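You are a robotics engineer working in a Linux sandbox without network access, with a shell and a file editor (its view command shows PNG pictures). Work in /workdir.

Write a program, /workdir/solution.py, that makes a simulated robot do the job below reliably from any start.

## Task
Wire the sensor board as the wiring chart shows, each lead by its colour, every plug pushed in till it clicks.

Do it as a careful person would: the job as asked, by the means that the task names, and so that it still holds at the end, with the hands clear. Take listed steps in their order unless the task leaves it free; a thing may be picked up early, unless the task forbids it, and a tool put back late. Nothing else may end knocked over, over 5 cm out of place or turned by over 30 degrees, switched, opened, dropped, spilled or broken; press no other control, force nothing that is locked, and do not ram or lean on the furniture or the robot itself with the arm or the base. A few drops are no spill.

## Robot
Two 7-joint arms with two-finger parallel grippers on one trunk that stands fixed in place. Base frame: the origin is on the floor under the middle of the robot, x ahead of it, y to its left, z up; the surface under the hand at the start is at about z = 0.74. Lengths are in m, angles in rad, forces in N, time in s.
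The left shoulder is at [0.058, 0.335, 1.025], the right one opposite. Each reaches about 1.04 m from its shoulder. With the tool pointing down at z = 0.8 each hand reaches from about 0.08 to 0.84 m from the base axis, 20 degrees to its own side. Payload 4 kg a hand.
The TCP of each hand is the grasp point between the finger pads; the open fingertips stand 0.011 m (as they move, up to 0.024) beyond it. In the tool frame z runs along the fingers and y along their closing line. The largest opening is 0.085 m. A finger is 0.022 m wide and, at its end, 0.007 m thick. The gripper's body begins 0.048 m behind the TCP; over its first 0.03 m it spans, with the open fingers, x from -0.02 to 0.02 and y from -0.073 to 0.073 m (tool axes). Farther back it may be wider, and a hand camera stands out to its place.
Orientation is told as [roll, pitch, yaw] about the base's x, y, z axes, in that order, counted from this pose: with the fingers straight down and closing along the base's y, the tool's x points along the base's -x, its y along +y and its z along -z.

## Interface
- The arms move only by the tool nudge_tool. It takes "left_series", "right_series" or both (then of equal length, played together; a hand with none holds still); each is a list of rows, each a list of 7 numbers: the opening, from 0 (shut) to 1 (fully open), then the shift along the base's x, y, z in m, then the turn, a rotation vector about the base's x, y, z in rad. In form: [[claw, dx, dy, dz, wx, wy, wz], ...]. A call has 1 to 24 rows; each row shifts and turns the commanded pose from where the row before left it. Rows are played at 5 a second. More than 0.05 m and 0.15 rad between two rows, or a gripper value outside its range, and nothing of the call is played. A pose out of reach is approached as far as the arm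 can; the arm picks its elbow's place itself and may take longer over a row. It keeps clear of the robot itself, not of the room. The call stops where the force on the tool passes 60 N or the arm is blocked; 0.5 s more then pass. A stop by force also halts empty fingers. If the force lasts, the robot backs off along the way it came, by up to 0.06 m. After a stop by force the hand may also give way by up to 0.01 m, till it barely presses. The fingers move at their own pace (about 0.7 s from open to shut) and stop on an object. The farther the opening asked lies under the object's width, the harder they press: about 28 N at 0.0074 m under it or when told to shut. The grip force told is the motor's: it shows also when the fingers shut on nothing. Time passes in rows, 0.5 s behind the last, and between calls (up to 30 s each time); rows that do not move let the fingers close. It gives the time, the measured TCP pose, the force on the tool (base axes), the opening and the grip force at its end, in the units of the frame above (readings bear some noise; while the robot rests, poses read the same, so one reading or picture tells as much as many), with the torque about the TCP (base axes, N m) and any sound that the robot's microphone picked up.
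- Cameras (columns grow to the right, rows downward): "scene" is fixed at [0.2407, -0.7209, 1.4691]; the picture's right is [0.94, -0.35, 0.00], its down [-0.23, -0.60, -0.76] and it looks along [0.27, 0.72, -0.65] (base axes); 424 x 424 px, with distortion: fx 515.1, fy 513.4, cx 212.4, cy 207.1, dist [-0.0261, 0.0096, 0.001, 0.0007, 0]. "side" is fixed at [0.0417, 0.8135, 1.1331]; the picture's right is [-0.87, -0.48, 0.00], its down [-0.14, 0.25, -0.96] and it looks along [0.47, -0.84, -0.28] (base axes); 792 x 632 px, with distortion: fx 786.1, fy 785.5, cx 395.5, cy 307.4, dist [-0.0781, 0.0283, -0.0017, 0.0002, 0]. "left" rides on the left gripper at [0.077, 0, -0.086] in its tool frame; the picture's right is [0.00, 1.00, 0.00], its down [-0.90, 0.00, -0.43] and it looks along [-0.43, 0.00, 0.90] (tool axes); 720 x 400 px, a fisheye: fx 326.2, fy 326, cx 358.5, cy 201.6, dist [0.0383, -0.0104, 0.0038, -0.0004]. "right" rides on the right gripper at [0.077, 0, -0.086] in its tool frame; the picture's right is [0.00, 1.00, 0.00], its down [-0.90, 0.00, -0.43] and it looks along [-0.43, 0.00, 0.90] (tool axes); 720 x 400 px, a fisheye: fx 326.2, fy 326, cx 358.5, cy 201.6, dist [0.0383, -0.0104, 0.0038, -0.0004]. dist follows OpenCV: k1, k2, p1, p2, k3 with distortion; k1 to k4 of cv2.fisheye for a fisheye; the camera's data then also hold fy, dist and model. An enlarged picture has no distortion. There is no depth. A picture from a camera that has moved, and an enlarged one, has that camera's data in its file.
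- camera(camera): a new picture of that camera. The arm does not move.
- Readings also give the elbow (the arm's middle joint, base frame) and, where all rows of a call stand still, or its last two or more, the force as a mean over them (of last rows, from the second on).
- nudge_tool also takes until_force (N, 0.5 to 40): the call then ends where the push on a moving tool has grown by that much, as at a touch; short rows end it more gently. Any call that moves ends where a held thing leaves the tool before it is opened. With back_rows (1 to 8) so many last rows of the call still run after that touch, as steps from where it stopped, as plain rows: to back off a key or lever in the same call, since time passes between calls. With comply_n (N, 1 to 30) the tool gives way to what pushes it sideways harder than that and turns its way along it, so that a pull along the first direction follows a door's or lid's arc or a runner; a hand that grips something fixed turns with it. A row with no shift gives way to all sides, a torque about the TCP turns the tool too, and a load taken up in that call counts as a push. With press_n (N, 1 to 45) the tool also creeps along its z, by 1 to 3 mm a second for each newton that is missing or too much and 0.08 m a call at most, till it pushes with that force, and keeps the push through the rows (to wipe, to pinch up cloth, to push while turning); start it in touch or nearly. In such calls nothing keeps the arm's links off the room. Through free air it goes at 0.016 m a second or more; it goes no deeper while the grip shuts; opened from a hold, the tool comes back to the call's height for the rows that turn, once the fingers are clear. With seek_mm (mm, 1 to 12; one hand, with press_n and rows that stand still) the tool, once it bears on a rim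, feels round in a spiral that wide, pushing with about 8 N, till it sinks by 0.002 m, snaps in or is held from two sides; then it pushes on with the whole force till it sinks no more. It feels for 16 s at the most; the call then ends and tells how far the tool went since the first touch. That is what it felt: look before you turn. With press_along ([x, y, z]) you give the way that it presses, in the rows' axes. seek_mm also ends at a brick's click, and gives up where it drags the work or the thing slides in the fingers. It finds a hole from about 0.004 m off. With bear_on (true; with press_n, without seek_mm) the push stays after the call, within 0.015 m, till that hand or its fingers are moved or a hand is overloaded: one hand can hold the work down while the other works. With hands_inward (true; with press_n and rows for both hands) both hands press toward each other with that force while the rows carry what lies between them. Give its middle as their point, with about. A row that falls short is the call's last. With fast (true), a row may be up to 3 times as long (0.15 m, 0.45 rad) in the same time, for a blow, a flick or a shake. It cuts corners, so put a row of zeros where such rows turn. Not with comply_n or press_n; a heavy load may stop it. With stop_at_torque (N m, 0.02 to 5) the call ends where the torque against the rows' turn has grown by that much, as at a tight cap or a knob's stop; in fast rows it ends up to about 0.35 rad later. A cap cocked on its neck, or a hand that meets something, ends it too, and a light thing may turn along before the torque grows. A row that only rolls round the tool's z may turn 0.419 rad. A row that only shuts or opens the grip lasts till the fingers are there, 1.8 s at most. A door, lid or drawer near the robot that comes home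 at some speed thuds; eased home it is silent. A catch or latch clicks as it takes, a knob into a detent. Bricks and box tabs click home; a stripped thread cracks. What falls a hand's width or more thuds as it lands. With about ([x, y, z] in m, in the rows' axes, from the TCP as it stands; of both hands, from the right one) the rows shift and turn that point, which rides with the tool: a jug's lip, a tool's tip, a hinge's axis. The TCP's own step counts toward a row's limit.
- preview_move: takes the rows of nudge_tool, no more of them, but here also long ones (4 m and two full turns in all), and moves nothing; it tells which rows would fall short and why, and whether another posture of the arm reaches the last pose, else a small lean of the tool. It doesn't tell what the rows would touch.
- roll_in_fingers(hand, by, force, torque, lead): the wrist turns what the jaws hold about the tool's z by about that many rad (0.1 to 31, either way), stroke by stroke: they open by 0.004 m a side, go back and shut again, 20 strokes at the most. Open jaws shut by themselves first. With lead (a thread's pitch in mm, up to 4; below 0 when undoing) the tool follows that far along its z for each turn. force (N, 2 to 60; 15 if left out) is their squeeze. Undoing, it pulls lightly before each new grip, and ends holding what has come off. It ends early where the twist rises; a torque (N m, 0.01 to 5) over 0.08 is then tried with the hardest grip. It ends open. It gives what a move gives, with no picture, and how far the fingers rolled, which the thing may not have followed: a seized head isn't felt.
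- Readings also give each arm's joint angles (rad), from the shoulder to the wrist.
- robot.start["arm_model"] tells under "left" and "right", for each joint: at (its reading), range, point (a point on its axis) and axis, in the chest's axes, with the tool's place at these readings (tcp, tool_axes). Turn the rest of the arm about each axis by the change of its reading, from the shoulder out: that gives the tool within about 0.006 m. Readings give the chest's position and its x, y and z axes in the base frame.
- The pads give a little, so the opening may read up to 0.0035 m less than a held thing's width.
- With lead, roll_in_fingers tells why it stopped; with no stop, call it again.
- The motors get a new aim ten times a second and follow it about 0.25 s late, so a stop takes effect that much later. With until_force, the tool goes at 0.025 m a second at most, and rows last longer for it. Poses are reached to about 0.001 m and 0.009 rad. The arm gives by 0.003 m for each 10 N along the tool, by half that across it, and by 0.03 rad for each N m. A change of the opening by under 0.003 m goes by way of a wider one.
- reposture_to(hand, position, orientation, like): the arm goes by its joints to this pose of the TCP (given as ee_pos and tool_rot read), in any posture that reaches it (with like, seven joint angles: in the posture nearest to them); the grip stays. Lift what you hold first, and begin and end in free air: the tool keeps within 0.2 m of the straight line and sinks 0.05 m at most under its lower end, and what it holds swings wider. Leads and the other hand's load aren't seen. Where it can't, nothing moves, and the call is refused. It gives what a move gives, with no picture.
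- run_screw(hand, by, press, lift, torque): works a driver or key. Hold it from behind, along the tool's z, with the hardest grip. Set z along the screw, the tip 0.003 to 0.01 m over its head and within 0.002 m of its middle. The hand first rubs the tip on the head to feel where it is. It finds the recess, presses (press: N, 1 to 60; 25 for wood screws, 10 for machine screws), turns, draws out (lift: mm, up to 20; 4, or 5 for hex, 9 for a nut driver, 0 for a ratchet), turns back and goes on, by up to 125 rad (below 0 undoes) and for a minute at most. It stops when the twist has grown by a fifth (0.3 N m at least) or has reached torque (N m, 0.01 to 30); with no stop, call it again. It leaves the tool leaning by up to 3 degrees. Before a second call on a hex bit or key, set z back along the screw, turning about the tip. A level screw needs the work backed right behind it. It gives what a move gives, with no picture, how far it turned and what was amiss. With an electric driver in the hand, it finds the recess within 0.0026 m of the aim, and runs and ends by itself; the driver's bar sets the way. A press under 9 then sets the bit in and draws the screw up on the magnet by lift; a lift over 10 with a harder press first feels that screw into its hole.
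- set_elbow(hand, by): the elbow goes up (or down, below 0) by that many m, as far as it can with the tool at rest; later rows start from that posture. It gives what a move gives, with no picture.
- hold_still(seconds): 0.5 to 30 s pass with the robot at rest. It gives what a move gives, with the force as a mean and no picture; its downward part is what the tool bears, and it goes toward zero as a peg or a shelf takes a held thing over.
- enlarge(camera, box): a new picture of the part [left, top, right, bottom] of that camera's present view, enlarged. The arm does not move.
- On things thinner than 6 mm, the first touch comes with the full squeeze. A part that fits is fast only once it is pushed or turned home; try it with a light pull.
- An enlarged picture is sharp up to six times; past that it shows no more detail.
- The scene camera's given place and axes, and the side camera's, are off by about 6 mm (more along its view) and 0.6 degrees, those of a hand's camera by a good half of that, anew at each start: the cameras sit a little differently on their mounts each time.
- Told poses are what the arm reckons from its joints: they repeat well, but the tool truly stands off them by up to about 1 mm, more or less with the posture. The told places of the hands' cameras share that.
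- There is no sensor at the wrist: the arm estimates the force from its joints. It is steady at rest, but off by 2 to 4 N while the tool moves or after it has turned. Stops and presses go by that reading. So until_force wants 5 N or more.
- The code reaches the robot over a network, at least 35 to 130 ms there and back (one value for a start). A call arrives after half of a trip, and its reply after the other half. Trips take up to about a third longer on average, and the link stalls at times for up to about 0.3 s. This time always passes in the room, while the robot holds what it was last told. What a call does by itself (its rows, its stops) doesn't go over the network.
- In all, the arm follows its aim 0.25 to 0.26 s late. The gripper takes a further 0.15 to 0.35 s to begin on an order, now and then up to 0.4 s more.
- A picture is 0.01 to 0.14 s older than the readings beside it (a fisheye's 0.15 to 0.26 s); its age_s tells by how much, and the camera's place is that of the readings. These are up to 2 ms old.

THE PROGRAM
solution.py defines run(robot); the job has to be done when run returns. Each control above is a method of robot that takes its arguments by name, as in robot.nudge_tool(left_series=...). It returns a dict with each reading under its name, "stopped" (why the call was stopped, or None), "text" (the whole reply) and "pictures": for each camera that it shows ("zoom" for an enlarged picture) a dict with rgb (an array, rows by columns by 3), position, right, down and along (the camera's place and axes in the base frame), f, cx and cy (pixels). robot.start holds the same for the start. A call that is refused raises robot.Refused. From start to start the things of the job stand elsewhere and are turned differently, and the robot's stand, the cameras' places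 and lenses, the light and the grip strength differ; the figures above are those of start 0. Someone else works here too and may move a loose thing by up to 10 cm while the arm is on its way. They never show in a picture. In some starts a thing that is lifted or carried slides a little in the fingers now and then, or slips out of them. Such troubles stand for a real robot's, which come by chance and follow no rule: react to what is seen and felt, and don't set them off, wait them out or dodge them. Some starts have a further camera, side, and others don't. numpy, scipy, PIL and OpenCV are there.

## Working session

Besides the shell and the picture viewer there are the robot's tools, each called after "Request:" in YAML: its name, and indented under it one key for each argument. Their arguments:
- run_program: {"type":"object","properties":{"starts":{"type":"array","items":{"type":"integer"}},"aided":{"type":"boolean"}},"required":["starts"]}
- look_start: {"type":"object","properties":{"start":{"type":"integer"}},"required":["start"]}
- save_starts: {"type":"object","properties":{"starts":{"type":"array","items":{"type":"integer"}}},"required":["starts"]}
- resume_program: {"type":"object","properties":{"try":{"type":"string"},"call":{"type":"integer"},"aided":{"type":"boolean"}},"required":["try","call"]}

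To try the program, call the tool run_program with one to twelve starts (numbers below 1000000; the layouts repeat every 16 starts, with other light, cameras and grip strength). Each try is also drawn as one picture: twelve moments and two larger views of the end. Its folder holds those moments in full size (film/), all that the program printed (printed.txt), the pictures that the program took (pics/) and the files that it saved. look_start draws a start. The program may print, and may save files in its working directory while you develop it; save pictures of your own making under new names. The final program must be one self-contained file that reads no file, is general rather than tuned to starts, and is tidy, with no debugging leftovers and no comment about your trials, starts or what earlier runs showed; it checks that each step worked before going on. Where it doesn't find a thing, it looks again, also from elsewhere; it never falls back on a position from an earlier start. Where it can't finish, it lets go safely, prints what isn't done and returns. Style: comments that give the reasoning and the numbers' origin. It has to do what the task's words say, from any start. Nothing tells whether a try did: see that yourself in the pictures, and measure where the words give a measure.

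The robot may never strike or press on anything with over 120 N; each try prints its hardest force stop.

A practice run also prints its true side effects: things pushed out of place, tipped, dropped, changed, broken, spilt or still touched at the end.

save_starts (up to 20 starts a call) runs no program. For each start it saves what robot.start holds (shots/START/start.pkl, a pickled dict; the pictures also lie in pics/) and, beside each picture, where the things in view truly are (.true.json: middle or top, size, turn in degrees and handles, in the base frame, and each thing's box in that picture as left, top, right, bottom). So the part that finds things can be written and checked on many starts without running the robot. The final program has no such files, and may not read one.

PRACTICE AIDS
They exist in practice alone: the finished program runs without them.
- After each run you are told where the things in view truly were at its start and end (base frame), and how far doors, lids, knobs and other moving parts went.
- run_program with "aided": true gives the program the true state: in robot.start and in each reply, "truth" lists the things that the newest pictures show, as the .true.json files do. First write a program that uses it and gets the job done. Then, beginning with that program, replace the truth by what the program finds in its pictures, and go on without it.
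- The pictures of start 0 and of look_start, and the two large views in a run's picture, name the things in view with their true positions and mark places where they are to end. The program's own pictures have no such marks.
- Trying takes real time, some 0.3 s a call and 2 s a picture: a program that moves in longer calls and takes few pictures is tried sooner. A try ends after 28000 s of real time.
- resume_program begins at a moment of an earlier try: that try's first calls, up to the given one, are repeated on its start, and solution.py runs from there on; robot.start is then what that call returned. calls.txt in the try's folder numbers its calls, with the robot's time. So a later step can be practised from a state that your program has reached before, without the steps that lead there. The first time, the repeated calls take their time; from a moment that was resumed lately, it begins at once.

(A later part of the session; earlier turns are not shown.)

```bash
cd /workdir && cat src/c_board.py
```

```text
# ---------------------------------------------------------------- the board

class Board:
    """The plane of the sockets: its middle on the block, and the way in."""

    def __init__(self, middle, yaw):
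        self.middle = np.array([middle[0], middle[1], SOCKET_Z])
        self.yaw = yaw
        self.inward, self.left, _ = frame(heading(yaw))

    def point(self, front, left, z):
        return self.middle - front * self.inward + left * self.left + (z - SOCKET_Z) * UP

    def front(self, points):
        return (self.middle - points) @ self.inward

    def leftward(self, points):
        return (points - self.middle) @ self.left

    @classmethod
    def through(cls, sockets, middle):
        slope, at = np.polyfit(sockets[:, 1], sockets[:, 0], 1)
        return cls([at + slope * middle[1], middle[1]], float(np.arctan(-slope)))


def find_block(view):
    """Rough middle of the junction block, the one large yellow thing (210 mm
    long), or None. Rectified at 70 mm over the table, the mean of its height."""
    step = 0.003
    points = sheet(np.array([0.3, -0.6, TABLE_Z + 0.07]), [1, 0, 0], [0, 1, 0], 0.7, 1.2, step)
    yellow = (view.sample(view.mask(BLOCK_HUE), points) > 0.5).astype(np.uint8)
    yellow = cv2.morphologyEx(cv2.morphologyEx(yellow, cv2.MORPH_CLOSE, disc(3)), cv2.MORPH_OPEN, disc(9))
    patches = blobs(yellow, 0.004 / step ** 2)
    if not patches:
        return None
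    column, row = patches[0].mean(0).round().astype(int)
    return points[row, column]


def roundness(image, step):
    """For each pixel, the share of the variation within 10.5 mm that depends on
    the radius alone. A socket is a hole in a printed ring, so it scores near 1
    on a face of any colour, also black on black."""
    reach = int(0.0105 / step)
    radius = np.hypot(*np.mgrid[-reach:reach + 1, -reach:reach + 1])
    width = max(1.0, 0.0008 / step)
    inside = (radius <= reach).astype(np.float32)
    total, count = cv2.filter2D(image, -1, inside), inside.sum()
    spread = cv2.filter2D(image * image, -1, inside) - total ** 2 / count
    explained = -total ** 2 / count
    for low in np.arange(0, reach, width):
        ring = inside * ((radius >= low) & (radius < low + width))
        explained += cv2.filter2D(image, -1, ring) ** 2 / ring.sum()
    # The floor, a contrast of 6 %, keeps grain on a plain face from scoring.
    return explained / (spread + count * 0.06 ** 2)


def find_sockets(view, board, around, half_width, half_height):
    """Sockets in a window of the board's plane, as (point, score), best first."""
    step, rim = 0.0005, 0.011
    corner = around + (half_width + rim) * board.left + (half_height + rim) * UP
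    points = sheet(corner, -board.left, -UP, 2 * (half_width + rim), 2 * (half_height + rim), step)
    face = np.log(view.sample(view.value, points, 1.0) + 0.1).astype(np.float32)
    score = roundness(face, step)
    # The hole is darker than what lies round it.
    score[cv2.blur(face, (9, 9)) > cv2.blur(face, (37, 37))] = 0
    peaks = (score == ndimage.maximum_filter(score, 31)) & (score > 0.55)
    edge = int(rim / step)
    found = []
    for row, column in np.argwhere(peaks[edge:-edge, edge:-edge]) + edge:
        lines = (score[row, column - 1:column + 2], score[row - 1:row + 2, column])
        right, down = ((a - c) / (2 * (a - 2 * b + c) - 1e-9) for a, b, c in lines)
        found.append((points[row, column] - step * (right * board.left + down * UP), score[row, column]))
    return sorted(found, key=lambda f: -f[1])


def sockets_in_view(view, board, left, half_width, half_height):
    """Sockets seen from above; their known height gives their depth."""
    found = find_sockets(view, board, board.point(0, left, SOCKET_Z), half_width, half_height)
    return [view.on_plane(view.project(point), SOCKET_Z * UP, UP) for point, _ in found]


def pick_ports(points):
    """Six of the points that stand in a row at the ports' pitch, left to right."""
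    points = np.array(points).reshape(-1, 3)
    for first in points:
        for last in points[points[:, 1] < first[1]]:
            if abs(np.linalg.norm(last - first) / (PORT_COUNT - 1) - PORT_PITCH) < 0.0015:
                apart = np.linalg.norm(np.linspace(first, last, PORT_COUNT)[:, None] - points, axis=2)
                if apart.min(1).max() < 0.003:
                    return points[apart.argmin(1)]
    return None


# ---------------------------------------------------------------- reading

def runs_of(flags):
    edges = np.flatnonzero(np.diff(np.r_[0, flags.astype(int), 0]))
    return list(zip(edges[::2], edges[1::2]))


def ink_of(view, points):
    """Black print on white paper in a rectified patch, 0 to 1. A lead that
    hangs before the print is coloured, and so is left out."""
    value = view.sample(view.value, points, 1.0)
    ink = np.clip((0.8 - value / np.percentile(value, 85)) / 0.4, 0, 1)
    return ink * (view.sample(view.saturation, points) < 0.3)


def word_picture(ink):
    """The lines of print set in a row, in a fixed size, ready for correlation.
    Chart and labels use one typeface, so names are compared without spelling them."""
    lines = [ink[a:b] for a, b in runs_of((ink > 0.5).sum(1) >= 0.04 * ink.shape[1])]
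    tallest = max((len(line) for line in lines), default=0)
    parts = []
    for line in (line for line in lines if len(line) > max(0.6 * tallest, 5)):
        columns = np.flatnonzero((line > 0.5).sum(0) >= 2)
        if len(columns) > 5:
            line = line[:, columns[0]:columns[-1] + 1].astype(np.float32)
            # A space between words is about 0.45 of the letters' height.
            parts += [cv2.resize(line, (max(1, round(line.shape[1] * 20 / len(line))), 20)), np.zeros((20, 9))]
    if not parts:
        return None
    word = cv2.resize(np.hstack(parts[:-1]), (160, 20), interpolation=cv2.INTER_AREA)
    word = cv2.GaussianBlur(word, (0, 0), 2.0, sigmaY=1.2)
    return unit((word - word.mean()).ravel())


def read_label(view, board, socket):
    """A device's label is 66 mm wide and spans 13 to 38 mm over its socket."""
    corner = socket + 0.031 * board.left + 0.0365 * UP
    return word_picture(ink_of(view, sheet(corner, -board.left, -UP, 0.062, 0.0225, 0.00025)))


def read_chart(view, board):
    """The chart's rows as (port index, hue, name picture), or None. A row is a
    yellow disc with the port's number, counted from the top, a bar in the
    lead's colour and the device's name; a port that stays free has no bar."""
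    # The chart leans back by about 30 degrees behind the block. This plane is
    # only a guess that sets the print upright; the rows give the exact frame.
    step = 0.0006
    down = -(np.cos(0.52) * UP + np.sin(0.52) * board.inward)
    points = sheet(board.point(-0.25, 0.4, TABLE_Z + 0.19) - 0.24 * down, -board.left, down, 0.8, 0.44, step)
    saturation, hue = view.sample(view.saturation, points), view.hue
    discs, bars = [], []
    for patch in blobs(saturation > 0.28, 0.0002 / step ** 2):
        _, sides, _ = cv2.minAreaRect(patch.astype(np.float32))
        short, long = np.sort(sides) * step
        if 0.02 < short and long < min(1.4 * short, 0.05):
            discs.append((patch.min(0) + patch.max(0)) / 2)
        elif 0.1 < long < 0.22 and short < 0.016 and len(patch) * step ** 2 > 0.6 * short * long:
            bars.append(patch)
    # The discs stand in one column; anything else that is round stands off it.
    discs = [d for d in discs if sum(abs(d[0] - e[0]) < 0.025 / step for e in discs) >= PORT_COUNT]
    if len(discs) != PORT_COUNT:
        return None
    discs = np.array(sorted(discs, key=lambda d: d[1]))
    pitch = (discs[-1] - discs[0]) / (PORT_COUNT - 1)

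    def place(pixel):
        return points[0, 0] + step * (pixel[..., :1] * -board.left + pixel[..., 1:] * down)

    rows = []
    for patch in bars:
        middle = patch.mean(0)
        along = np.linalg.svd(patch - middle, full_matrices=False)[2][0]
        along *= np.sign(along[0])
        off_line = np.abs((discs - middle) @ [-along[1], along[0]])
        if off_line.min() > 0.3 * np.linalg.norm(pitch):
            continue
        half = np.percentile((patch - middle) @ along, 99.5)
        pixels = view.project(place(patch)).round().astype(int)
        turn = np.exp(1j * np.radians(hue[pixels[:, 1], pixels[:, 0]])).mean()
        # The name fills the last column, which is about as wide as a bar is long.
        cell = (middle + np.linspace(1.04, 2.88, 400)[None, :, None] * half * along
                + np.linspace(-0.45, 0.3, 70)[:, None, None] * pitch)
        rows.append((int(off_line.argmin()), np.degrees(np.angle(turn)) % 360,
                     word_picture(ink_of(view, place(cell)))))
    if not rows or any(name is None for _, _, name in rows) or len({r[0] for r in rows}) < len(rows):
        return None
    return sorted(rows, key=lambda r: r[0])


def match_names(names, labels):
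    """For each name the index of its label, or None if any pair is in doubt."""
    if len(labels) != len(names):
        return None
    likeness = np.array(names) @ np.array(labels).T
    rows, columns = linear_sum_assignment(-likeness)
    # Equal words correlate by 0.7 or more, different ones by under 0.45. One
    # label may be partly covered; it is then the one that is left over.
    return list(columns) if np.sum(likeness[rows, columns] < 0.55) <= 1 else None
```

```bash
cd /workdir && cat src/d_plug.py src/e_arms.py
```

```text
# ---------------------------------------------------------------- plugs

def plug_template():
    """Patches of a lying plug as (distance from the tip, sideways) and their
    weights: body, boot, then collar and flanks, which lack the colour."""
    patches = ((np.linspace(0.026, 0.041, 6), (-0.005, -0.002, 0.002, 0.005), 0.6),
               (np.linspace(0.046, 0.062, 6), (-0.001, 0.001), 0.25),
               (np.linspace(0.012, 0.018, 3), (-0.004, 0, 0.004), -0.3),
               (np.linspace(0.026, 0.041, 4), (-0.0115, 0.0115), -0.25),
               (np.linspace(0.051, 0.058, 3), (-0.0075, 0.0075), -0.15))
    points = [grid(along, across) for along, across, _ in patches]
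    return np.vstack(points), np.concatenate([np.full(len(p), w / len(p)) for p, (_, _, w) in zip(points, patches)])


def find_plugs(view, hue, area, z=LYING_Z):
    """Loose plugs of one colour on the rectified area (1 mm a pixel), best first.
    The body is three times as thick as the cable; the dark nose gives the sense."""
    area = area + (z - area[0, 0, 2]) * UP
    mask = view.mask(hue)
    thick = cv2.filter2D(view.sample(mask, area), -1, disc(13) / disc(13).sum())
    peaks = np.argwhere((thick == ndimage.maximum_filter(thick, 13)) & (thick > 0.55))
    peaks = sorted(peaks, key=lambda p: -thick[tuple(p)])
    template, weights = plug_template()
    nose = grid(np.linspace(0.002, 0.008, 4), (-0.002, 0, 0.002))
    dark = np.clip((0.7 - view.value) / 0.25, 0, 1) * (1 - mask)
    poses = grid(np.radians(np.arange(0, 360, 6)), np.arange(0.024, 0.043, 0.002), np.arange(-0.003, 0.0031, 0.0015))
    axis = np.c_[np.cos(poses[:, 0]), np.sin(poses[:, 0]), np.zeros(len(poses))]
    left = np.cross(UP, axis)
    found, tried = [], []
    for peak in peaks:
        middle = area[tuple(peak)]
        if len(tried) == 12 or any(np.linalg.norm(middle - t) < 0.008 for t in tried):
            continue
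        tried.append(middle)
        tips = middle + poses[:, 1:2] * axis + poses[:, 2:] * left

        def seen(image, patch):
            return view.sample(image, tips[:, None] - patch[:, :1] * axis[:, None] + patch[:, 1:] * left[:, None])

        score = seen(mask, template) @ weights + 0.3 * seen(dark, nose).mean(1)
        best = score.argmax()
        found.append(Plug(tips[best], axis[best], score[best] / 1.15))
    plugs = []
    for plug in sorted(found, key=lambda p: -p.score):
        if plug.score > 0.62 and all(np.linalg.norm(body_of(plug) - body_of(p)) > 0.012 for p in plugs):
            plugs.append(plug)
    return plugs


def body_of(plug):
    return plug.tip - 0.033 * plug.axis


def outline(view, tip, axis):
    """The coloured part's outline as this camera sees it: points in the plug's
    frame, and their outward normals in the picture."""
    turn = np.linspace(0, 2 * np.pi, 48, endpoint=False)
    stations = PLUG_PROFILE + ((PLUG_LENGTH, CABLE_RADIUS + 0.0008), (0.07, CABLE_RADIUS + 0.0008))
    rings = [np.c_[np.full(48, -s), r * np.cos(turn), r * np.sin(turn)] for s, r in stations]
    pieces = []
    for ring_pair in list(zip(rings[:3], rings[1:4])) + [rings[4:]]:
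        local = np.vstack(ring_pair)
        pixels = view.project(tip + local @ frame(axis)).astype(np.float32)
        hull = cv2.convexHull(pixels, returnPoints=False).ravel()
        pieces.append((local[hull], pixels[hull]))
    points, normals = [], []
    for index, (local, pixels) in enumerate(pieces[:3]):
        others = [p for i, (_, p) in enumerate(pieces) if i != index]
        for a in range(len(local)):
            edge = pixels[a] - pixels[a - 1]
            normal = np.array([edge[1], -edge[0]]) / max(np.linalg.norm(edge), 1e-6)
            normal *= np.sign(normal @ (pixels[a] - pixels.mean(0)))
            count = max(1, round(np.linalg.norm(local[a] - local[a - 1]) / 0.001))
            for share in (np.arange(count) + 0.5) / count:
                beyond = tuple(map(float, pixels[a - 1] + share * edge + 0.3 * normal))
                if all(cv2.pointPolygonTest(other, beyond, False) < 0 for other in others):
                    points.append(local[a - 1] + share * (local[a] - local[a - 1]))
                    normals.append(normal)
    return np.array(points), np.array(normals)


def fit_plug(view, hue, guess, slack, search=0.004):
    """The pose whose outline meets the colour's edges in an enlarged picture
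    taken from behind. slack is the guess's doubt: along, sideways, up, yaw and
    pitch. The apparent width gives the depth. The score is the share of the
    outline that found its edge."""
    tint = cv2.GaussianBlur(view.tint(hue), (0, 0), 1.0)
    axes, middle = frame(guess.axis), body_of(guess)
    per_metre = view.focal[0] / np.linalg.norm(middle - view.origin)

    def pose(x):
        axis = heading(x[3], x[4]) @ axes
        return middle + x[:3] @ axes + 0.033 * axis, axis

    def seen(x, local):
        tip, axis = pose(x)
        return view.project(tip + local @ frame(axis))

    x, score = np.zeros(5), 0.0
    for reach in (search, 0.6 * search, 0.0015, 0.001, 0.0007):
        local, normals = outline(view, *pose(x))
        pixels = seen(x, local)
        steps = np.linspace(-1, 1, 41) * reach * per_metre
        line = pixels[:, None] + steps[:, None] * normals[:, None]
        gap = max(1.5, 0.2 * reach * per_metre) * normals[:, None]
        drop = sample_pixels(tint, line - gap) - sample_pixels(tint, line + gap)
        # Near the strongest drop the response is flat, so take its middle.
        near = np.abs(steps - steps[drop.argmax(1)][:, None]) <= np.linalg.norm(gap[0])
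        weight = np.clip(drop - 0.6 * drop.max(1, keepdims=True), 1e-9, None) * near
        edge = (weight @ steps) / weight.sum(1)
        sure = np.clip(drop.max(1) / 0.2 - 0.25, 0, 1)

        def misses(x):
            return (np.sum((seen(x, local) - pixels) * normals, 1) - edge) / per_metre

        # Neighbouring points err together, so each counts as if 0.5 mm in doubt.
        x = least_squares(lambda x: np.r_[sure * misses(x) / 0.0005, x / slack], x, x_scale=slack,
                          loss="soft_l1", f_scale=0.6, max_nfev=20).x
        score = np.mean((sure > 0.5) & (np.abs(misses(x)) < 0.0005))
    return Plug(*pose(x), score)


def fit_held_plug(view, hue, guess):
    """As fit_plug, for a plug between the pads. They fix it sideways, but it may
    have slid along itself or tipped, so the best overlap is searched first."""
    inside = grid(np.linspace(0.024, 0.042, 7), (-0.005, 0, 0.005), (0.005,))
    inside = np.vstack([inside, grid(np.linspace(0.047, 0.054, 4), (-0.002, 0.002), (0.0,))])
    outside = np.vstack([grid((0.013, 0.016, 0.019), (-0.003, 0, 0.003), (0.007,)),
                         grid((0.053, 0.056, 0.059), (-0.0056, 0.0056), (0.0,))])
    mask, axes = view.mask(hue), frame(guess.axis)
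    best, best_score = guess, -np.inf
    for slide, pitch in grid(np.arange(-0.02, 0.0201, 0.001), np.arange(-0.6, 0.61, 0.1)):
        axis = heading(0.0, pitch) @ axes
        tip = body_of(guess) + (slide + 0.033) * axis
        filled, spilled = (view.sample(mask, tip + (p * [-1, 1, 1]) @ frame(axis)).mean() for p in (inside, outside))
        score = filled - 0.7 * spilled - 0.1 * abs(pitch) - 2 * abs(slide)
        if score > best_score:
            best, best_score = Plug(tip, axis, 0.0), score
    return fit_plug(view, hue, best, np.array([0.004, 0.0005, 0.002, 0.02, 0.15]), 0.0025)


# ---------------------------------------------------------------- arms

# With the wrist as it starts, its last joint is at its limit when the hand
# faces the board. The flipped wrist (joints 5 and 7 half a turn on, joint 6
# mirrored, elbow outward) leaves nearly half a turn free each way.
FLIP_PLACE = np.array([0.42, 0.3, 1.15])
FLIPPED = [-0.88, 0.5, -1.62, 1.38, -2.63, -1.75, -0.63]
PARK_PLACE = np.array([0.32, 0.56, 1.1])
SHOULDER = np.array([0.058, 0.335, 1.025])
WRIST_BEHIND_TCP = 0.31


def mirrored(point, hand):
    return point * [1, SIDE[hand], 1]


def tool_rot(yaw, tilt=0.0, roll=0.0):
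    """The hand faces yaw, with its camera behind; tilt swings the fingers forward."""
    return Rotation.from_euler("ZXY", [yaw, roll, -tilt]).as_matrix() @ TOOL_DOWN


def tool_angles(hand, rot):
    """Yaw, tilt and roll. Yaw is counted so that no turn passes the wrist's
    stop, which lies where the hand faces its own elbow."""
    yaw, roll, pitch = Rotation.from_matrix(rot @ TOOL_DOWN).as_euler("ZXY")
    forearm = -0.7 * SIDE[hand]
    return np.array([forearm + wrap(yaw - forearm), -pitch, roll])


def stretch(hand, pose):
    """Shoulder to wrist; the arm's two links allow 0.24 to 0.735 m."""
    tcp, rot = pose
    return np.linalg.norm(tcp - WRIST_BEHIND_TCP * rot[:, 2] - mirrored(SHOULDER, hand))


def raised(pose, by):
    return pose[0] + by * UP, pose[1]


def camera_pose(place, rot):
    return place - rot @ CAMERA_IN_TOOL, rot


class Arms:
    """Moves by poses, (TCP, rotation), and pictures with corrected cameras."""

    def __init__(self, robot):
        self.robot = robot
        self.state = robot.start
        self.opening = {hand: MAX_OPENING for hand in HANDS}
        self.grey, self.offset = {}, {}

    def pose(self, hand):
        rot = Rotation.from_euler("xyz", self.state[hand + "_tool_rot"]).as_matrix() @ TOOL_DOWN
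        return np.array(self.state[hand + "_ee_pos"]), rot

    def width(self, hand):
        return self.state[hand + "_opening"]

    def force(self, hand):
        return np.array(self.state[hand + "_ft_force"])

    def clicked(self):
        heard = [line for line in self.state["text"].splitlines() if line.startswith("heard")]
        return any(sound in line for line in heard for sound in ("snap", "click"))

    def _rows(self, hand, poses, step, turn):
        rows, (tcp, rot) = [], self.pose(hand)
        for goal, goal_rot in poses:
            start, end = tool_angles(hand, rot), tool_angles(hand, goal_rot)
            count = int(max(np.linalg.norm(goal - tcp) / step, np.abs(end - start).sum() / turn)) + 1
            shift = (goal - tcp) / count
            for angles in np.linspace(start, end, count + 1)[1:]:
                after = tool_rot(*angles)
                rows.append([self.opening[hand] / MAX_OPENING, *map(float, shift),
                             *map(float, Rotation.from_matrix(after @ rot.T).as_rotvec())])
                rot = after
            tcp = goal
        return rows

    def play(self, hand, rows, **options):
        self.state = self.robot.nudge_tool(**{hand + "_series": rows}, **options)

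    def move(self, hand, *poses, opening=None, step=0.045, turn=0.145, settle=False):
        """Through the poses in straight lines. A picture is up to 0.26 s older than
        its readings and the arm lags as much, so settle waits two rows more."""
        if opening is not None:
            self.opening[hand] = opening
        rows = self._rows(hand, poses, step, turn) + [self._still(hand)] * (2 if settle else 0)
        for first in range(0, len(rows), 24):
            self.play(hand, rows[first:first + 24])
            if self.state["stopped"]:
                raise Setback(f"the {hand} hand was stopped: {self.state['stopped']}")
        (tcp, rot), (goal, goal_rot) = self.pose(hand), poses[-1]
        if np.linalg.norm(tcp - goal) > 0.006 or Rotation.from_matrix(rot @ goal_rot.T).magnitude() > 0.06:
            raise Setback(f"the {hand} hand fell short of its goal")

    def _still(self, hand):
        return [self.opening[hand] / MAX_OPENING] + [0.0] * 6

    def feel(self, hand, shift, force, step=0.004):
        """A slow straight move that ends when the push has grown by that force."""
        tcp, rot = self.pose(hand)
        self.play(hand, self._rows(hand, [(tcp + shift, rot)], step, 1.0), until_force=force)
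        return bool(self.state["stopped"])

    def grip(self, hand, opening):
        self.opening[hand] = opening
        self.play(hand, [self._still(hand)] * 2)

    def can_reach(self, hand, *poses):
        try:
            reply = self.robot.preview_move(**{hand + "_series": self._rows(hand, poses, 1.0, 1.5)})
        except self.robot.Refused:
            return False
        return "would fall short" not in reply["text"]

    def flip(self, hand):
        """Into the flipped posture, unless the wrist is still in it."""
        joints = self.state[hand + "_joint angles"]
        if joints[5] < -0.5 and joints[4] < -1.2:
            return
        place = mirrored(FLIP_PLACE, hand)
        try:
            self.state = self.robot.reposture_to(hand=hand, position=place.tolist(),
                                                 orientation=[0.0, 0.0, 0.0], like=FLIPPED)
        except self.robot.Refused as refusal:
            print(f"The {hand} wrist stays as it is: {refusal}")

    def park(self, hand):
        park = mirrored(PARK_PLACE, hand)
        if np.linalg.norm(self.pose(hand)[0] - park) > 0.02:
            self.move(hand, (park, tool_rot(0.0)), opening=MAX_OPENING)

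    def calibrate(self, hand, picture):
        self.grey[hand] = table_grey(picture)
        self.offset[hand], quality = camera_offset(View(picture, self.grey[hand]), *self.pose(hand), self.width(hand))
        # Pads that are found score 0.7 or more, on any background.
        return quality > 0.62

    def view(self, hand, picture):
        return View(picture, self.grey[hand], self.pose(hand)[1] @ self.offset[hand])

    def look(self, hand):
        return self.view(hand, self.robot.camera(camera=hand)["pictures"][hand])

    def zoom(self, hand, point, size):
        """An enlarged picture, size pixels of the fisheye's wide, round a point."""
        tcp, rot = self.pose(hand)
        first = self.robot.start["pictures"][hand]
        first_rot = Rotation.from_euler("xyz", self.robot.start[hand + "_tool_rot"]).as_matrix() @ TOOL_DOWN
        # Carry the point back to where the camera stood for its first picture.
        local = (point - tcp) @ rot - self.offset[hand]
        pixel = View(first, self.grey[hand]).project(self.robot.start[hand + "_ee_pos"] + first_rot @ local)
        left, top = np.clip(pixel - size / 2, 0, np.array(first["rgb"].shape[1::-1]) - size).astype(int).tolist()
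        reply = self.robot.enlarge(camera=hand, box=[left, top, left + size, top + size])
        return self.view(hand, reply["pictures"]["zoom"])
```

```bash
cd /workdir && cat src/f_job.py
```

```text
# ---------------------------------------------------------------- the job

# The fingers lean forward by 11 degrees: that keeps the gripper's body 9 mm or
# more off the devices and the beacon's lamp when the plug is home.
TILT = 0.19
# The pads' middle takes the plug 34 mm behind its tip, on the coloured body.
GRIP_AT = 0.034
# With nearly shut fingers the tips end 23.5 mm beyond the TCP.
FINGERTIP = 0.0235
GRIP_OPENING = 0.027

Lead = namedtuple("Lead", "name hue sockets")


def other(hand):
    return HANDS[1 - HANDS.index(hand)]


def grip_pose(point, yaw, tilt, gap):
    """The pads' middle line runs through the point, and the lowest corner of the
    fingertips ends gap below it."""
    rot = tool_rot(yaw, tilt)
    lowest = FINGERTIP * np.cos(tilt) + FINGER_HALF_WIDTH * np.sin(tilt)
    return point - (lowest - gap) / np.cos(tilt) * rot[:, 2], rot


def plug_grip(plug):
    # The tips stay 2 mm over the table, which is 5.5 mm under the plug's axis.
    return grip_pose(plug.tip - GRIP_AT * plug.axis, yaw_of(plug.axis), TILT, PLUG_RADIUS - 0.002)


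def into_tool(plug, pose):
    tcp, rot = pose
    return Plug((plug.tip - tcp) @ rot, plug.axis @ rot, plug.score)


def out_of_tool(held, pose):
    tcp, rot = pose
    return Plug(tcp + rot @ held.tip, rot @ held.axis, held.score)


def holding_pose(held, tip, yaw, roll=0.0):
    """The pose that puts the held plug level, facing yaw, with its tip there."""
    rot = tool_rot(yaw, TILT, roll)
    rot = Rotation.align_vectors([heading(yaw)], [rot @ held.axis])[0].as_matrix() @ rot
    return tip - rot @ held.tip, rot


class Job:
    def __init__(self, robot):
        self.arms = Arms(robot)
        self.board = None
        self.leads = []
        self.sockets = {}
        self.plugged = set()
        self.held = {}

    # ---- finding the board and reading the chart

    def prepare(self):
        arms = self.arms
        start = arms.robot.start["pictures"]
        good = {hand: arms.calibrate(hand, start[hand]) for hand in HANDS}
        blocks = [find_block(arms.view(hand, start[hand])) for hand in HANDS]
        for hand in HANDS:
            arms.move(hand, (mirrored(FLIP_PLACE, hand), tool_rot(0.0)), settle=not good[hand])
            if not good[hand] and not arms.calibrate(hand, arms.robot.camera(camera=hand)["pictures"][hand]):
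                raise GiveUp(f"the {hand} camera does not show its fingers clearly")
        for hand in HANDS:
            arms.flip(hand)
        return [b for b in blocks if b is not None]

    def look_at_face(self, hand, board, left, front=0.19, height=0.17):
        """The camera looks down on the sockets at about 45 degrees, clear of the fingers."""
        arms = self.arms
        arms.park(other(hand))
        place = board.point(front, left, SOCKET_Z + height)
        arms.move(hand, camera_pose(place, tool_rot(board.yaw, 0.42)), opening=MAX_OPENING, settle=True)

    def find_ports(self, guesses):
        arms = self.arms
        for attempt in range(4):
            if attempt >= len(guesses):
                hand = HANDS[attempt % 2]
                arms.park(other(hand))
                arms.move(hand, (mirrored(np.array([0.46, 0.08, 1.08]), hand), tool_rot(0.0, 0.15)), settle=True)
                guess = find_block(arms.look(hand))
            else:
                guess = guesses[attempt]
            if guess is None:
                continue
            # The yellow patch's middle lies some 15 mm behind the front face.
            board = Board(guess - [0.015, 0, 0], 0.0)
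            hand = HANDS[(int(guess[1] < 0) + attempt) % 2]
            self.look_at_face(hand, board, 0.0)
            view = arms.look(hand)
            ports = pick_ports(sockets_in_view(view, board, 0.0, 0.16, 0.045))
            if ports is not None:
                board = Board.through(ports, ports.mean(0))
                ports = pick_ports(sockets_in_view(view, board, 0.0, 0.11, 0.008))
            if ports is not None:
                self.board = Board.through(ports, ports.mean(0))
                return ports, hand
        raise GiveUp("the junction block's ports were not found")

    def find_chart(self, hand):
        arms, board = self.arms, self.board
        for left, front, z in ((0.0, 0.14, 1.19), (0.1, 0.18, 1.22), (-0.1, 0.18, 1.22), (0.0, 0.1, 1.15)):
            arms.park(other(hand))
            pose = camera_pose(board.point(front, left, z), tool_rot(board.yaw, 0.72))
            if arms.can_reach(hand, pose):
                arms.move(hand, pose, settle=True)
                rows = read_chart(arms.zoom(hand, board.point(-0.25, 0.0, TABLE_Z + 0.19), 400), board)
                if rows:
                    return rows
            hand = other(hand)
        raise GiveUp("the wiring chart could not be read")

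    def find_devices(self, first_hand, front, height):
        """The devices' sockets and labels; each hand looks along its side of the rail."""
        arms, board = self.arms, self.board
        sockets, labels = [], []
        for hand in (first_hand, other(first_hand)):
            # The rail carries devices from 0.15 to 0.42 m on both sides of the block.
            left = 0.29 * SIDE[hand]
            self.look_at_face(hand, board, left, front, height)
            view = arms.zoom(hand, board.point(0, left, SOCKET_Z + 0.01), 390)
            for socket in sockets_in_view(view, board, left, 0.16, 0.012):
                label = read_label(view, board, socket)
                if label is not None:
                    sockets.append(socket)
                    labels.append(label)
        return sockets, labels

    def survey(self):
        ports, hand = self.find_ports(self.prepare())
        rows = self.find_chart(hand)
        for front, height in ((0.2, 0.17), (0.23, 0.15), (0.2, 0.21)):
            devices, labels = self.find_devices(hand, front, height)
            order = match_names([name for _, _, name in rows], labels)
            if order is not None:
                break
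        else:
            raise GiveUp("the devices on the chart were not all found on the rail")
        # The whole row of sockets gives the board's direction better than the block.
        board = self.board = Board.through(np.vstack([ports, devices]), ports.mean(0))
        for (port, hue, _), device in zip(rows, order):
            # The ports are numbered from the left, as printed on the block.
            ends = {f"port {port + 1}": ports[port], f"the device for port {port + 1}": devices[device]}
            self.sockets.update({name: board.point(0, board.leftward(p), SOCKET_Z) for name, p in ends.items()})
            self.leads.append(Lead(f"lead {port + 1}", hue, tuple(ends)))
            print(f"Chart: the lead of hue {hue:.0f} joins port {port + 1} to the device "
                  f"{board.leftward(devices[device]):+.3f} m left of the block.")

    # ---- looking over the table

    def overview(self):
        """One picture from each hand, from 0.39 m over its half of the table."""
        arms, board = self.arms, self.board
        views = []
        for hand in sorted(HANDS, key=lambda h: SIDE[h] * arms.pose(h)[0][1]):
            place = board.point(0.265, 0.19 * SIDE[hand], TABLE_Z + 0.39)
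            arms.move(hand, camera_pose(place, tool_rot(board.yaw)), opening=MAX_OPENING)
            arms.flip(hand)
            views.append(arms.look(hand))
        return views

    def loose_plugs(self, views):
        board, plugs = self.board, {}
        for lead in self.leads:
            found = []
            for view in views:
                # Beyond 50 degrees to the side a plug is too distorted to tell.
                reach = 1.2 * (view.origin[2] - TABLE_Z)
                corner = board.point(0.42, board.leftward(view.origin) + reach, LYING_Z)
                area = sheet(corner, -board.left, board.inward, 2 * reach, 0.405, 0.001)
                for plug in find_plugs(view, lead.hue, area):
                    found.append((plug.score - 0.3 * abs(board.leftward(plug.tip) - board.leftward(view.origin)), plug))
            kept = []
            for _, plug in sorted(found, key=lambda f: -f[0]):
                seated = any(np.linalg.norm(body_of(plug) - self.sockets[s]) < 0.05 for s in self.plugged & set(lead.sockets))
                if not seated and all(np.linalg.norm(body_of(plug) - body_of(p)) > 0.014 for p in kept):
                    kept.append(plug)
            plugs[lead] = kept[:len(set(lead.sockets) - self.plugged)]
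        return plugs

    # ---- choosing what to do next

    def roll_for(self, hand, held, socket):
        """The plug is round, so the hand may lean about it toward its own
        shoulder; this brings far sockets within a comfortable 0.68 m."""
        for roll in np.arange(0, 0.41, 0.1) * -SIDE[hand]:
            if stretch(hand, holding_pose(held, socket, self.board.yaw, roll)) < 0.68:
                break
        return roll

    def strain(self, hand, pose):
        """0 for an easy pose; grows as the arm nears its reach or its wrist's stop."""
        length = stretch(hand, pose)
        bearing = yaw_of(pose[0] - mirrored(SHOULDER, hand))
        twist = abs(tool_angles(hand, pose[1])[0] - bearing)
        return max(0, length - 0.64) * 12 + max(0, 0.33 - length) * 12 + max(0, twist - 2.3) * 1.5

    def options(self, plugs):
        board, options = self.board, []
        for lead, loose in plugs.items():
            free = [s for s in lead.sockets if s not in self.plugged]
            for plug in loose:
                grip = plug_grip(plug)
                held = into_tool(plug, grip)
                for name in free:
                    socket = self.sockets[name]
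                    # A lead that is begun comes first; then those nearest the
                    # board, since the plugged cables will come to lie there.
                    cost = 10 * np.mean([board.front(body_of(p)) for p in loose]) - 3 * (len(free) == 1)
                    cost += 3 * board.front(body_of(plug))
                    if len(loose) == 2:
                        # The plug on the lead's left goes to the left socket, or the cable crosses itself.
                        twin = loose[1] if plug is loose[0] else loose[0]
                        on_left = (plug.tip - twin.tip) @ frame(plug.axis)[1] > 0
                        cost += 0.6 * (on_left != (name == max(free, key=lambda s: board.leftward(self.sockets[s]))))
                    for hand in HANDS:
                        home = holding_pose(held, socket, board.yaw, self.roll_for(hand, held, socket))
                        if max(stretch(hand, grip), stretch(hand, home)) < 0.725:
                            strain = self.strain(hand, grip) + self.strain(hand, home)
                            options.append((cost + strain + 0.2 * stretch(hand, home), lead, plug, name, hand))
        return [option[1:] for option in sorted(options, key=lambda o: o[0])]

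    def way_to_socket(self, hand, held, start, socket):
        """From the grip to 60 mm before the socket and 15 mm over it, where the
        camera sees the socket beyond the plug's nose."""
        board, roll = self.board, self.roll_for(hand, held, socket)
        over = holding_pose(held, socket - 0.075 * board.inward + 0.045 * UP, board.yaw, roll)
        before = holding_pose(held, socket - 0.06 * board.inward + 0.015 * UP, board.yaw, roll)
        return [raised(start, 0.085), over, before]

    def feasible(self, hand, plug, socket):
        grip = plug_grip(plug)
        held = into_tool(plug, grip)
        home = holding_pose(held, socket + 0.025 * self.board.inward, self.board.yaw, self.roll_for(hand, held, socket))
        return self.arms.can_reach(hand, raised(grip, 0.13), grip, *self.way_to_socket(hand, held, grip, socket), home)

    # ---- one plug

    def close_look(self, hand, lead, plug):
        """Hover 55 mm over the grip and measure the plug where it lies now."""
        arms = self.arms
        grip = plug_grip(plug)
        arms.move(hand, raised(grip, 0.13), raised(grip, 0.055), opening=GRIP_OPENING, settle=True)
        view = arms.zoom(hand, body_of(plug), 220)
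        area = sheet(body_of(plug) - [0.04, 0.04, 0], [1, 0, 0], [0, 1, 0], 0.08, 0.08, 0.001)
        near = [p for p in find_plugs(view, lead.hue, area) if p.axis @ plug.axis > 0.8]
        if not near:
            raise Setback(f"a plug of {lead.name} is not where it was seen")
        rough = min(near, key=lambda p: np.linalg.norm(body_of(p) - body_of(plug)))
        fine = fit_plug(view, lead.hue, rough, np.array([0.005, 0.004, 0.002, 0.2, 0.06]))
        if fine.score < 0.55:
            raise Setback(f"a plug of {lead.name} is not clear to see")
        return fine, view

    def measure_held(self, hand, lead, view):
        pose = self.arms.pose(hand)
        if self.arms.width(hand) < 0.011:
            raise Setback(f"the plug of {lead.name} is not in the fingers")
        plug = fit_held_plug(view, lead.hue, out_of_tool(self.held[hand], pose))
        if plug.score < 0.5:
            raise Setback(f"the plug of {lead.name} does not sit squarely in the fingers")
        self.held[hand] = into_tool(plug, pose)
        return self.held[hand]

    def pick(self, hand, lead, plug):
        arms = self.arms
        plug, view = self.close_look(hand, lead, plug)
        grip = plug_grip(plug)
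        arms.move(hand, raised(grip, 0.025), step=0.02)
        if arms.feel(hand, grip[0] - arms.pose(hand)[0], 12.0, 0.005):
            raise Setback(f"the fingers met something beside the plug of {lead.name}")
        arms.grip(hand, 0.0)
        self.held[hand] = into_tool(plug, arms.pose(hand))
        if not 0.011 < arms.width(hand) < 0.0165:
            raise Setback(f"the fingers shut to {arms.width(hand):.4f} m, which is not one plug")

    def insert(self, hand, lead, name):
        arms, board, socket = self.arms, self.board, self.sockets[name]
        way = self.way_to_socket(hand, self.held[hand], arms.pose(hand), socket)
        arms.move(hand, *way, step=0.028, turn=0.12, settle=True)
        for attempt in range(3):
            middle = out_of_tool(self.held[hand], arms.pose(hand)).tip - 0.012 * board.inward
            view = arms.zoom(hand, middle, 150)
            held = self.measure_held(hand, lead, view)
            seen = find_sockets(view, board, socket, 0.005, 0.005)
            aim = seen[0][0] if seen else socket
            roll = self.roll_for(hand, held, socket)

            def at(front, up=0.0):
                return holding_pose(held, aim - front * board.inward + up * UP, board.yaw, roll)

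            arms.move(hand, at(0.02, 0.012), at(0.005), step=0.012)
            arms.feel(hand, at(-0.028)[0] - arms.pose(hand)[0], 22.0)
            depth = -board.front(out_of_tool(held, arms.pose(hand)).tip)
            if arms.clicked():
                self.plugged.add(name)
                self.let_go(hand)
                print(f"{lead.name}: clicked into {name}.")
                return
            arms.move(hand, at(0.02), at(0.06, 0.015), step=0.012, settle=True)
        raise Setback(f"the plug of {lead.name} did not click into {name}")

    def let_go(self, hand):
        """Open by 5 mm a side, which keeps 7 mm off the next port's plug, and draw up."""
        arms = self.arms
        arms.grip(hand, 0.025)
        self.held.pop(hand, None)
        tcp, rot = arms.pose(hand)
        clear = tcp - 0.05 * rot[:, 2]
        arms.move(hand, (clear, rot), (clear - 0.02 * self.board.inward + 0.07 * UP, rot), step=0.025)

    def recover(self, hand):
        arms = self.arms
        tcp, rot = arms.pose(hand)
        if hand in self.held and arms.width(hand) > 0.003 and tcp[2] > TABLE_Z + 0.045:
            tcp = tcp - max(0, 0.14 - self.board.front(tcp)) * self.board.inward
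            rot = tool_rot(tool_angles(hand, rot)[0], TILT)
            arms.move(hand, (tcp, rot), (np.r_[tcp[:2], TABLE_Z + 0.035], rot), step=0.02)
        if tcp[2] < TABLE_Z + 0.15:
            self.let_go(hand)

    def step(self):
        plugs = self.loose_plugs(self.overview())
        for lead, plug, name, hand in self.options(plugs)[:8]:
            self.arms.park(other(hand))
            if self.feasible(hand, plug, self.sockets[name]):
                try:
                    self.pick(hand, lead, plug)
                    self.insert(hand, lead, name)
                except Setback as setback:
                    print(f"Setback: {setback}.")
                    self.recover(hand)
                return
        raise GiveUp("no plug is in reach")

    def wire(self):
        for _ in range(16):
            if len(self.plugged) == len(self.sockets):
                break
            self.step()
        self.overview()


def run(robot):
    job = Job(robot)
    try:
        job.survey()
        job.wire()
    except (GiveUp, Setback, robot.Refused) as trouble:
        print(f"Stopped: {trouble}.")
    missing = [name for name in job.sockets if name not in job.plugged]
    print("Not done: " + ", ".join(missing) if missing or not job.sockets else "All leads are plugged in.")
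```

```bash
cd /workdir && cat runs/006_start0/trace.txt | cut -c1-330; ls runs/006_start0 runs/006_start0/pics; cat dev/lib.py dev/m.py dev/truth.py; nproc; free -g
```

```text
   > camera_offset  = [[0.0039, -0.0034, -0.0044], 0.8069]
   > camera_offset  = [[0.0013, 0.0005, -0.0055], 0.8568]
   > find_block  = [0.582, 0.0, 0.81]
   > find_block  = [0.576, 0.0, 0.81]
1 nudge l t2 [0.4201, 0.2995, 1.15] [0.0, -0.01, 0.0] F [2.3, 1.6, -0.6] op 0.0853 q [-0.7, 0.2, -1.0, 1.4, 0.2, 1.6, 2.9]
2 nudge r t4 [0.4204, -0.3002, 1.1499] [0.0, -0.0, 0.0] F [-1.0, -0.3, 0.2] op 0.0853 q [-0.4, 0.2, -0.6, 1.4, 0.1, 1.6, 3.0]
3 reposture_to REFUSED it found no way there; nothing moved
PRINT The left wrist stays as it is: it found no way there; nothing moved
4 reposture_to REFUSED it found no way there; nothing moved
PRINT The right wrist stays as it is: it found no way there; nothing moved
5 nudge r t8 [0.3212, -0.5587, 1.1002] [-0.0, 0.0, 0.0] F [-1.4, -1.8, -0.1] op 0.0853 q [-1.7, 0.7, -1.8, 1.6, 0.7, 1.7, 3.1]
6 nudge l t10 [0.4816, -0.0002, 0.913] [-0.0, -0.42, -0.0] F [0.6, 2.3, 0.1] op 0.0853 q [0.4, 0.6, -0.7, 1.7, 1.0, 0.9, 1.6]
7 camera l
   > sockets [(-19.0, -4.5, 0.96), (-54.2, -4.5, 0.96), (-89.4, -4.4, 0.96), (16.1, -4.7, 0.96), (86.2, -5.0, 0.95), (51.1, -4.8, 0.95), (-18.9, -32.0, 0.61), (-88.9, 16.4, 0.59), (50.9, 23.7, 0.56)]
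   > pick_ports  = [[0.5615, 0.0837, 0.79], [0.5617, 0.0497, 0.79], [0.5619, 0.0156, 0.79], [0.5621, -0.0186, 0.79], [0.5621, -0.0529, 0.79], [0.5622, -0.0873, 0.79]]
   > sockets [(-16.9, 0.1, 0.96), (51.3, 0.0, 0.96), (85.4, -0.0, 0.96), (-85.7, -0.0, 0.95), (17.3, 0.0, 0.95), (-51.2, -0.0, 0.95)]
   > pick_ports  = [[0.5615, 0.0837, 0.79], [0.5617, 0.0497, 0.79], [0.5619, 0.0156, 0.79], [0.5621, -0.0186, 0.79], [0.5621, -0.0529, 0.79], [0.5622, -0.0873, 0.79]]
8 preview l every row is in reach
9 nudge l t13 [0.5376, -0.0017, 1.1769] [0.0, -0.72, 0.0] F [0.0, 4.2, 0.7] op 0.0853 q [0.4, 0.4, -0.7, 1.3, 0.9, 1.2, 1.9]
10 enlarge l
11 nudge l t16 [0.4658, 0.2882, 0.9131] [-0.0, -0.42, 0.0] F [1.5, 1.2, 0.2] op 0.0853 q [-0.3, 0.2, -0.6, 2.2, 0.6, 0.3, 2.4]
12 enlarge l
   > sockets [(85.3, 0.9, 0.94), (-69.9, 0.6, 0.94), (123.1, -7.4, 0.59)]
13 nudge l t20 [0.3202, 0.5601, 1.1001] [-0.0, -0.0, 0.0] F [0.3, 0.8, -0.8] op 0.0853 q [-1.7, 0.7, -1.8, 1.6, 0.7, 1.7, 3.1]
14 nudge r t24 [0.4669, -0.2926, 0.9132] [0.0, -0.42, 0.0] F [0.1, -1.2, -1.1] op 0.0853 q [-0.8, 0.4, -1.2, 2.2, 1.1, 0.6, 1.9]
15 enlarge r
   > sockets [(6.6, -2.5, 0.95), (103.0, -2.4, 0.95), (-90.0, -2.6, 0.88)]
   > match_names  = None
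16 nudge r t26 [0.3192, -0.5599, 1.1004] [0.0, -0.01, 0.0] F [1.5, -1.9, 0.6] op 0.0853 q [-1.7, 0.7, -1.9, 1.6, 0.7, 1.8, 3.0]
17 nudge l t29 [0.4357, 0.288, 0.8936] [-0.0, -0.42, 0.01] F [0.5, 3.1, 1.5] op 0.0853 q [-0.7, 0.4, -1.1, 2.3, 1.2, 0.5, 1.8]
18 enlarge l
   > sockets [(85.6, 0.9, 0.95), (-69.6, 0.7, 0.93)]
19 nudge l t32 [0.3195, 0.5597, 1.099] [-0.0, -0.01, -0.0] F [2.4, 1.1, -0.3] op 0.0853 q [-1.7, 0.8, -1.9, 1.6, 0.7, 1.8, 3.0]
20 nudge r t35 [0.4389, -0.2923, 0.8932] [-0.0, -0.42, 0.01] F [-0.9, -0.9, -0.8] op 0.0853 q [-0.7, 0.4, -1.1, 2.3, 1.2, 0.5, 1.8]
21 enlarge r
   > sockets [(6.6, -2.3, 0.94), (103.0, -2.2, 0.94), (-89.9, -2.5, 0.88)]
   > match_names  = None
22 nudge r t38 [0.3203, -0.559, 1.1003] [0.01, -0.0, 0.0] F [-0.1, 0.7, -0.7] op 0.0853 q [-1.7, 0.7, -1.9, 1.6, 0.7, 1.8, 3.0]
23 nudge l t41 [0.4658, 0.2873, 0.953] [0.0, -0.42, 0.01] F [1.9, 3.5, 1.0] op 0.0853 q [-0.9, 0.4, -1.4, 2.2, 1.0, 0.7, 2.1]
24 enlarge l
   > sockets [(85.3, 0.9, 0.94), (-69.5, 0.1, 0.94), (122.6, -1.7, 0.58)]
25 nudge l t43 [0.3198, 0.5599, 1.0998] [-0.0, -0.01, -0.0] F [0.8, 0.2, -0.9] op 0.0853 q [-1.7, 0.7, -1.9, 1.6, 0.7, 1.8, 3.0]
26 nudge r t46 [0.468, -0.2918, 0.9531] [0.0, -0.42, 0.01] F [0.8, -1.1, -0.6] op 0.0853 q [-0.9, 0.4, -1.4, 2.1, 0.9, 0.7, 2.1]
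27 enlarge r
   > sockets [(102.6, -3.0, 0.94), (6.3, -3.3, 0.92), (-90.4, -3.5, 0.87)]
   > match_names  = None
PRINT Stopped: the devices on the chart were not all found on the rail.
PRINT Not done: 
runs/006_start0:
calls.txt
film
film.png
log.pkl
pics
printed.txt
solution.py
trace.txt

runs/006_start0/pics:
000_left.json
000_left.png
000_right.json
000_right.png
000_scene.json
000_scene.png
000_side.json
000_side.png
008_left.json
008_left.png
012_zoom.json
012_zoom.png
014_zoom.json
014_zoom.png
018_zoom.json
018_zoom.png
022_zoom.json
022_zoom.png
026_zoom.json
026_zoom.png
030_zoom.json
030_zoom.png
034_zoom.json
034_zoom.png
import numpy as np, cv2, json, pickle
from scipy.spatial.transform import Rotation as Rot
R0=np.diag([-1.,1,-1])
def rpy(r): return Rot.from_euler('xyz',r).as_matrix()@R0
def loadpic(path):
    d=json.load(open(path.replace('.png','.json')))
    d={k:(np.array(v) if isinstance(v,list) else v) for k,v in d.items()}
    d['rgb']=cv2.imread(path)[...,::-1].copy()
    return d
def axes(p): return np.array([p['right'],p['down'],p['along']])
def project(p,X):
    X=np.asarray(X,float); c=(X-p['position'])@axes(p).T
    fy=p.get('fy',p['f'])
    if p.get('model')=='fisheye':
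        r=np.hypot(c[...,0],c[...,1]); th=np.arctan2(r,c[...,2]); k=p['dist']
        td=th*(1+k[0]*th**2+k[1]*th**4+k[2]*th**6+k[3]*th**8); s=td/np.maximum(r,1e-9)
        x,y=c[...,0]*s,c[...,1]*s
    else:
        x,y=c[...,0]/c[...,2],c[...,1]/c[...,2]
        if 'dist' in p:
            k1,k2,p1,p2,k3=p['dist']; r2=x*x+y*y; g=1+k1*r2+k2*r2**2+k3*r2**3
            x,y=x*g+2*p1*x*y+p2*(r2+2*x*x), y*g+p1*(r2+2*y*y)+2*p2*x*y
    return np.stack([x*p['f']+p['cx'],y*fy+p['cy']],-1)
def rays(p,uv):
    uv=np.asarray(uv,float); fy=p.get('fy',p['f'])
    x=(uv[...,0]-p['cx'])/p['f']; y=(uv[...,1]-p['cy'])/fy
    if p.get('model')=='fisheye':
        td=np.hypot(x,y); th=td.copy(); k=p['dist']
        for _ in range(8): th=td/(1+k[0]*th**2+k[1]*th**4+k[2]*th**6+k[3]*th**8)
        s=np.sin(th)/np.maximum(td,1e-9); c=np.stack([x*s,y*s,np.cos(th)],-1)
    else:
        if 'dist' in p:
            q=cv2.undistortPoints(np.stack([x,y],-1).reshape(-1,1,2),np.eye(3),np.array(p['dist'])).reshape(uv.shape); x,y=q[...,0],q[...,1]
        c=np.stack([x,y,np.ones_like(x)],-1); c/=np.linalg.norm(c,axis=-1,keepdims=True)
    return c@axes(p)
def tri(obs):
    A=np.zeros((3,3)); b=np.zeros(3)
    for p,uv in obs:
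        d=rays(p,uv); M=np.eye(3)-np.outer(d,d); A+=M; b+=M@p['position']
    return np.linalg.solve(A,b)
def ortho(p,o,u,v,nu,nv,res):
    g=np.asarray(o)+np.arange(nu)[None,:,None]*res*np.asarray(u)+np.arange(nv)[:,None,None]*res*np.asarray(v)
    m=project(p,g).astype(np.float32)
    return cv2.remap(p['rgb'],m[...,0],m[...,1],cv2.INTER_CUBIC)
def start(i): return pickle.load(open(f'/workdir/shots/{i}/start.pkl','rb'))
import sys, cv2, numpy as np
# usage: m.py out cols width files...
out,cols,w=sys.argv[1],int(sys.argv[2]),int(sys.argv[3])
ims=[]
for f in sys.argv[4:]:
    im=cv2.imread(f)
    im=cv2.resize(im,(w,int(round(im.shape[0]*w/im.shape[1]))),interpolation=cv2.INTER_AREA if im.shape[1]>w else cv2.INTER_CUBIC)
    cv2.putText(im,f.split('/')[-1][:-4],(4,16),0,0.5,(0,255,255),1,cv2.LINE_AA)
    ims.append(im)
rows=[]
for i in range(0,len(ims),cols):
    r=ims[i:i+cols]; h=max(x.shape[0] for x in r)
    r=[np.pad(x,((0,h-x.shape[0]),(0,0),(0,0))) for x in r]
    r=np.hstack(r); rows.append(np.pad(r,((0,0),(0,cols*w-r.shape[1]),(0,0))))
cv2.imwrite(out,np.vstack(rows))
import json, glob
for i in range(16):
    seen={}
    for f in glob.glob(f'/workdir/shots/{i}/pics/*.true.json'):
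        for t in json.load(open(f))['things']:
            seen[(t['name'],tuple(t['centre']))]=t
    print('--',i)
    out=[]
    for (n,c),t in sorted(seen.items()):
        if 'lead' in n: continue
        out.append(f"{n.split()[0][:3]} {c[0]:.3f},{c[1]:.3f},{c[2]:.3f} y{t['yaw']:.0f} t{t['tilt']}")
    print(' | '.join(out))
2
               total        used        free      shared  buff/cache   available
Mem:               3           0           3           0           0           3
Swap:              0           0           0
```

```bash
cd /workdir && python3 dev/m.py tmp/m.png 3 600 runs/006_start0/pics/012_zoom.png runs/006_start0/pics/014_zoom.png runs/006_start0/pics/018_zoom.png; cat runs/006_start0/pics/014_zoom.json; cat runs/006_start0/calls.txt | head -20
```

```text
{"position": [0.3611, 0.2889, 0.9606], "right": [-0.0018, 1.0, -0.0047], "down": [0.6467, 0.0047, 0.7628], "along": [0.7628, -0.0017, -0.6467], "f": 465.6, "cx": 351.5, "cy": 351.6, "age_s": 0.184}1 1.9 s nudge_tool
2 3.7 s nudge_tool
3 7.7 s nudge_tool
4 10.5 s nudge_tool
5 10.6 s camera
6 11.0 s preview_move
7 13.2 s nudge_tool
8 13.4 s enlarge
9 16.5 s nudge_tool
10 16.6 s enlarge
11 20.0 s nudge_tool
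12 23.5 s nudge_tool
13 23.7 s enlarge
14 26.2 s nudge_tool
15 29.2 s nudge_tool
16 29.4 s enlarge
17 32.2 s nudge_tool
18 35.1 s nudge_tool
19 35.2 s enlarge
20 37.9 s nudge_tool
```

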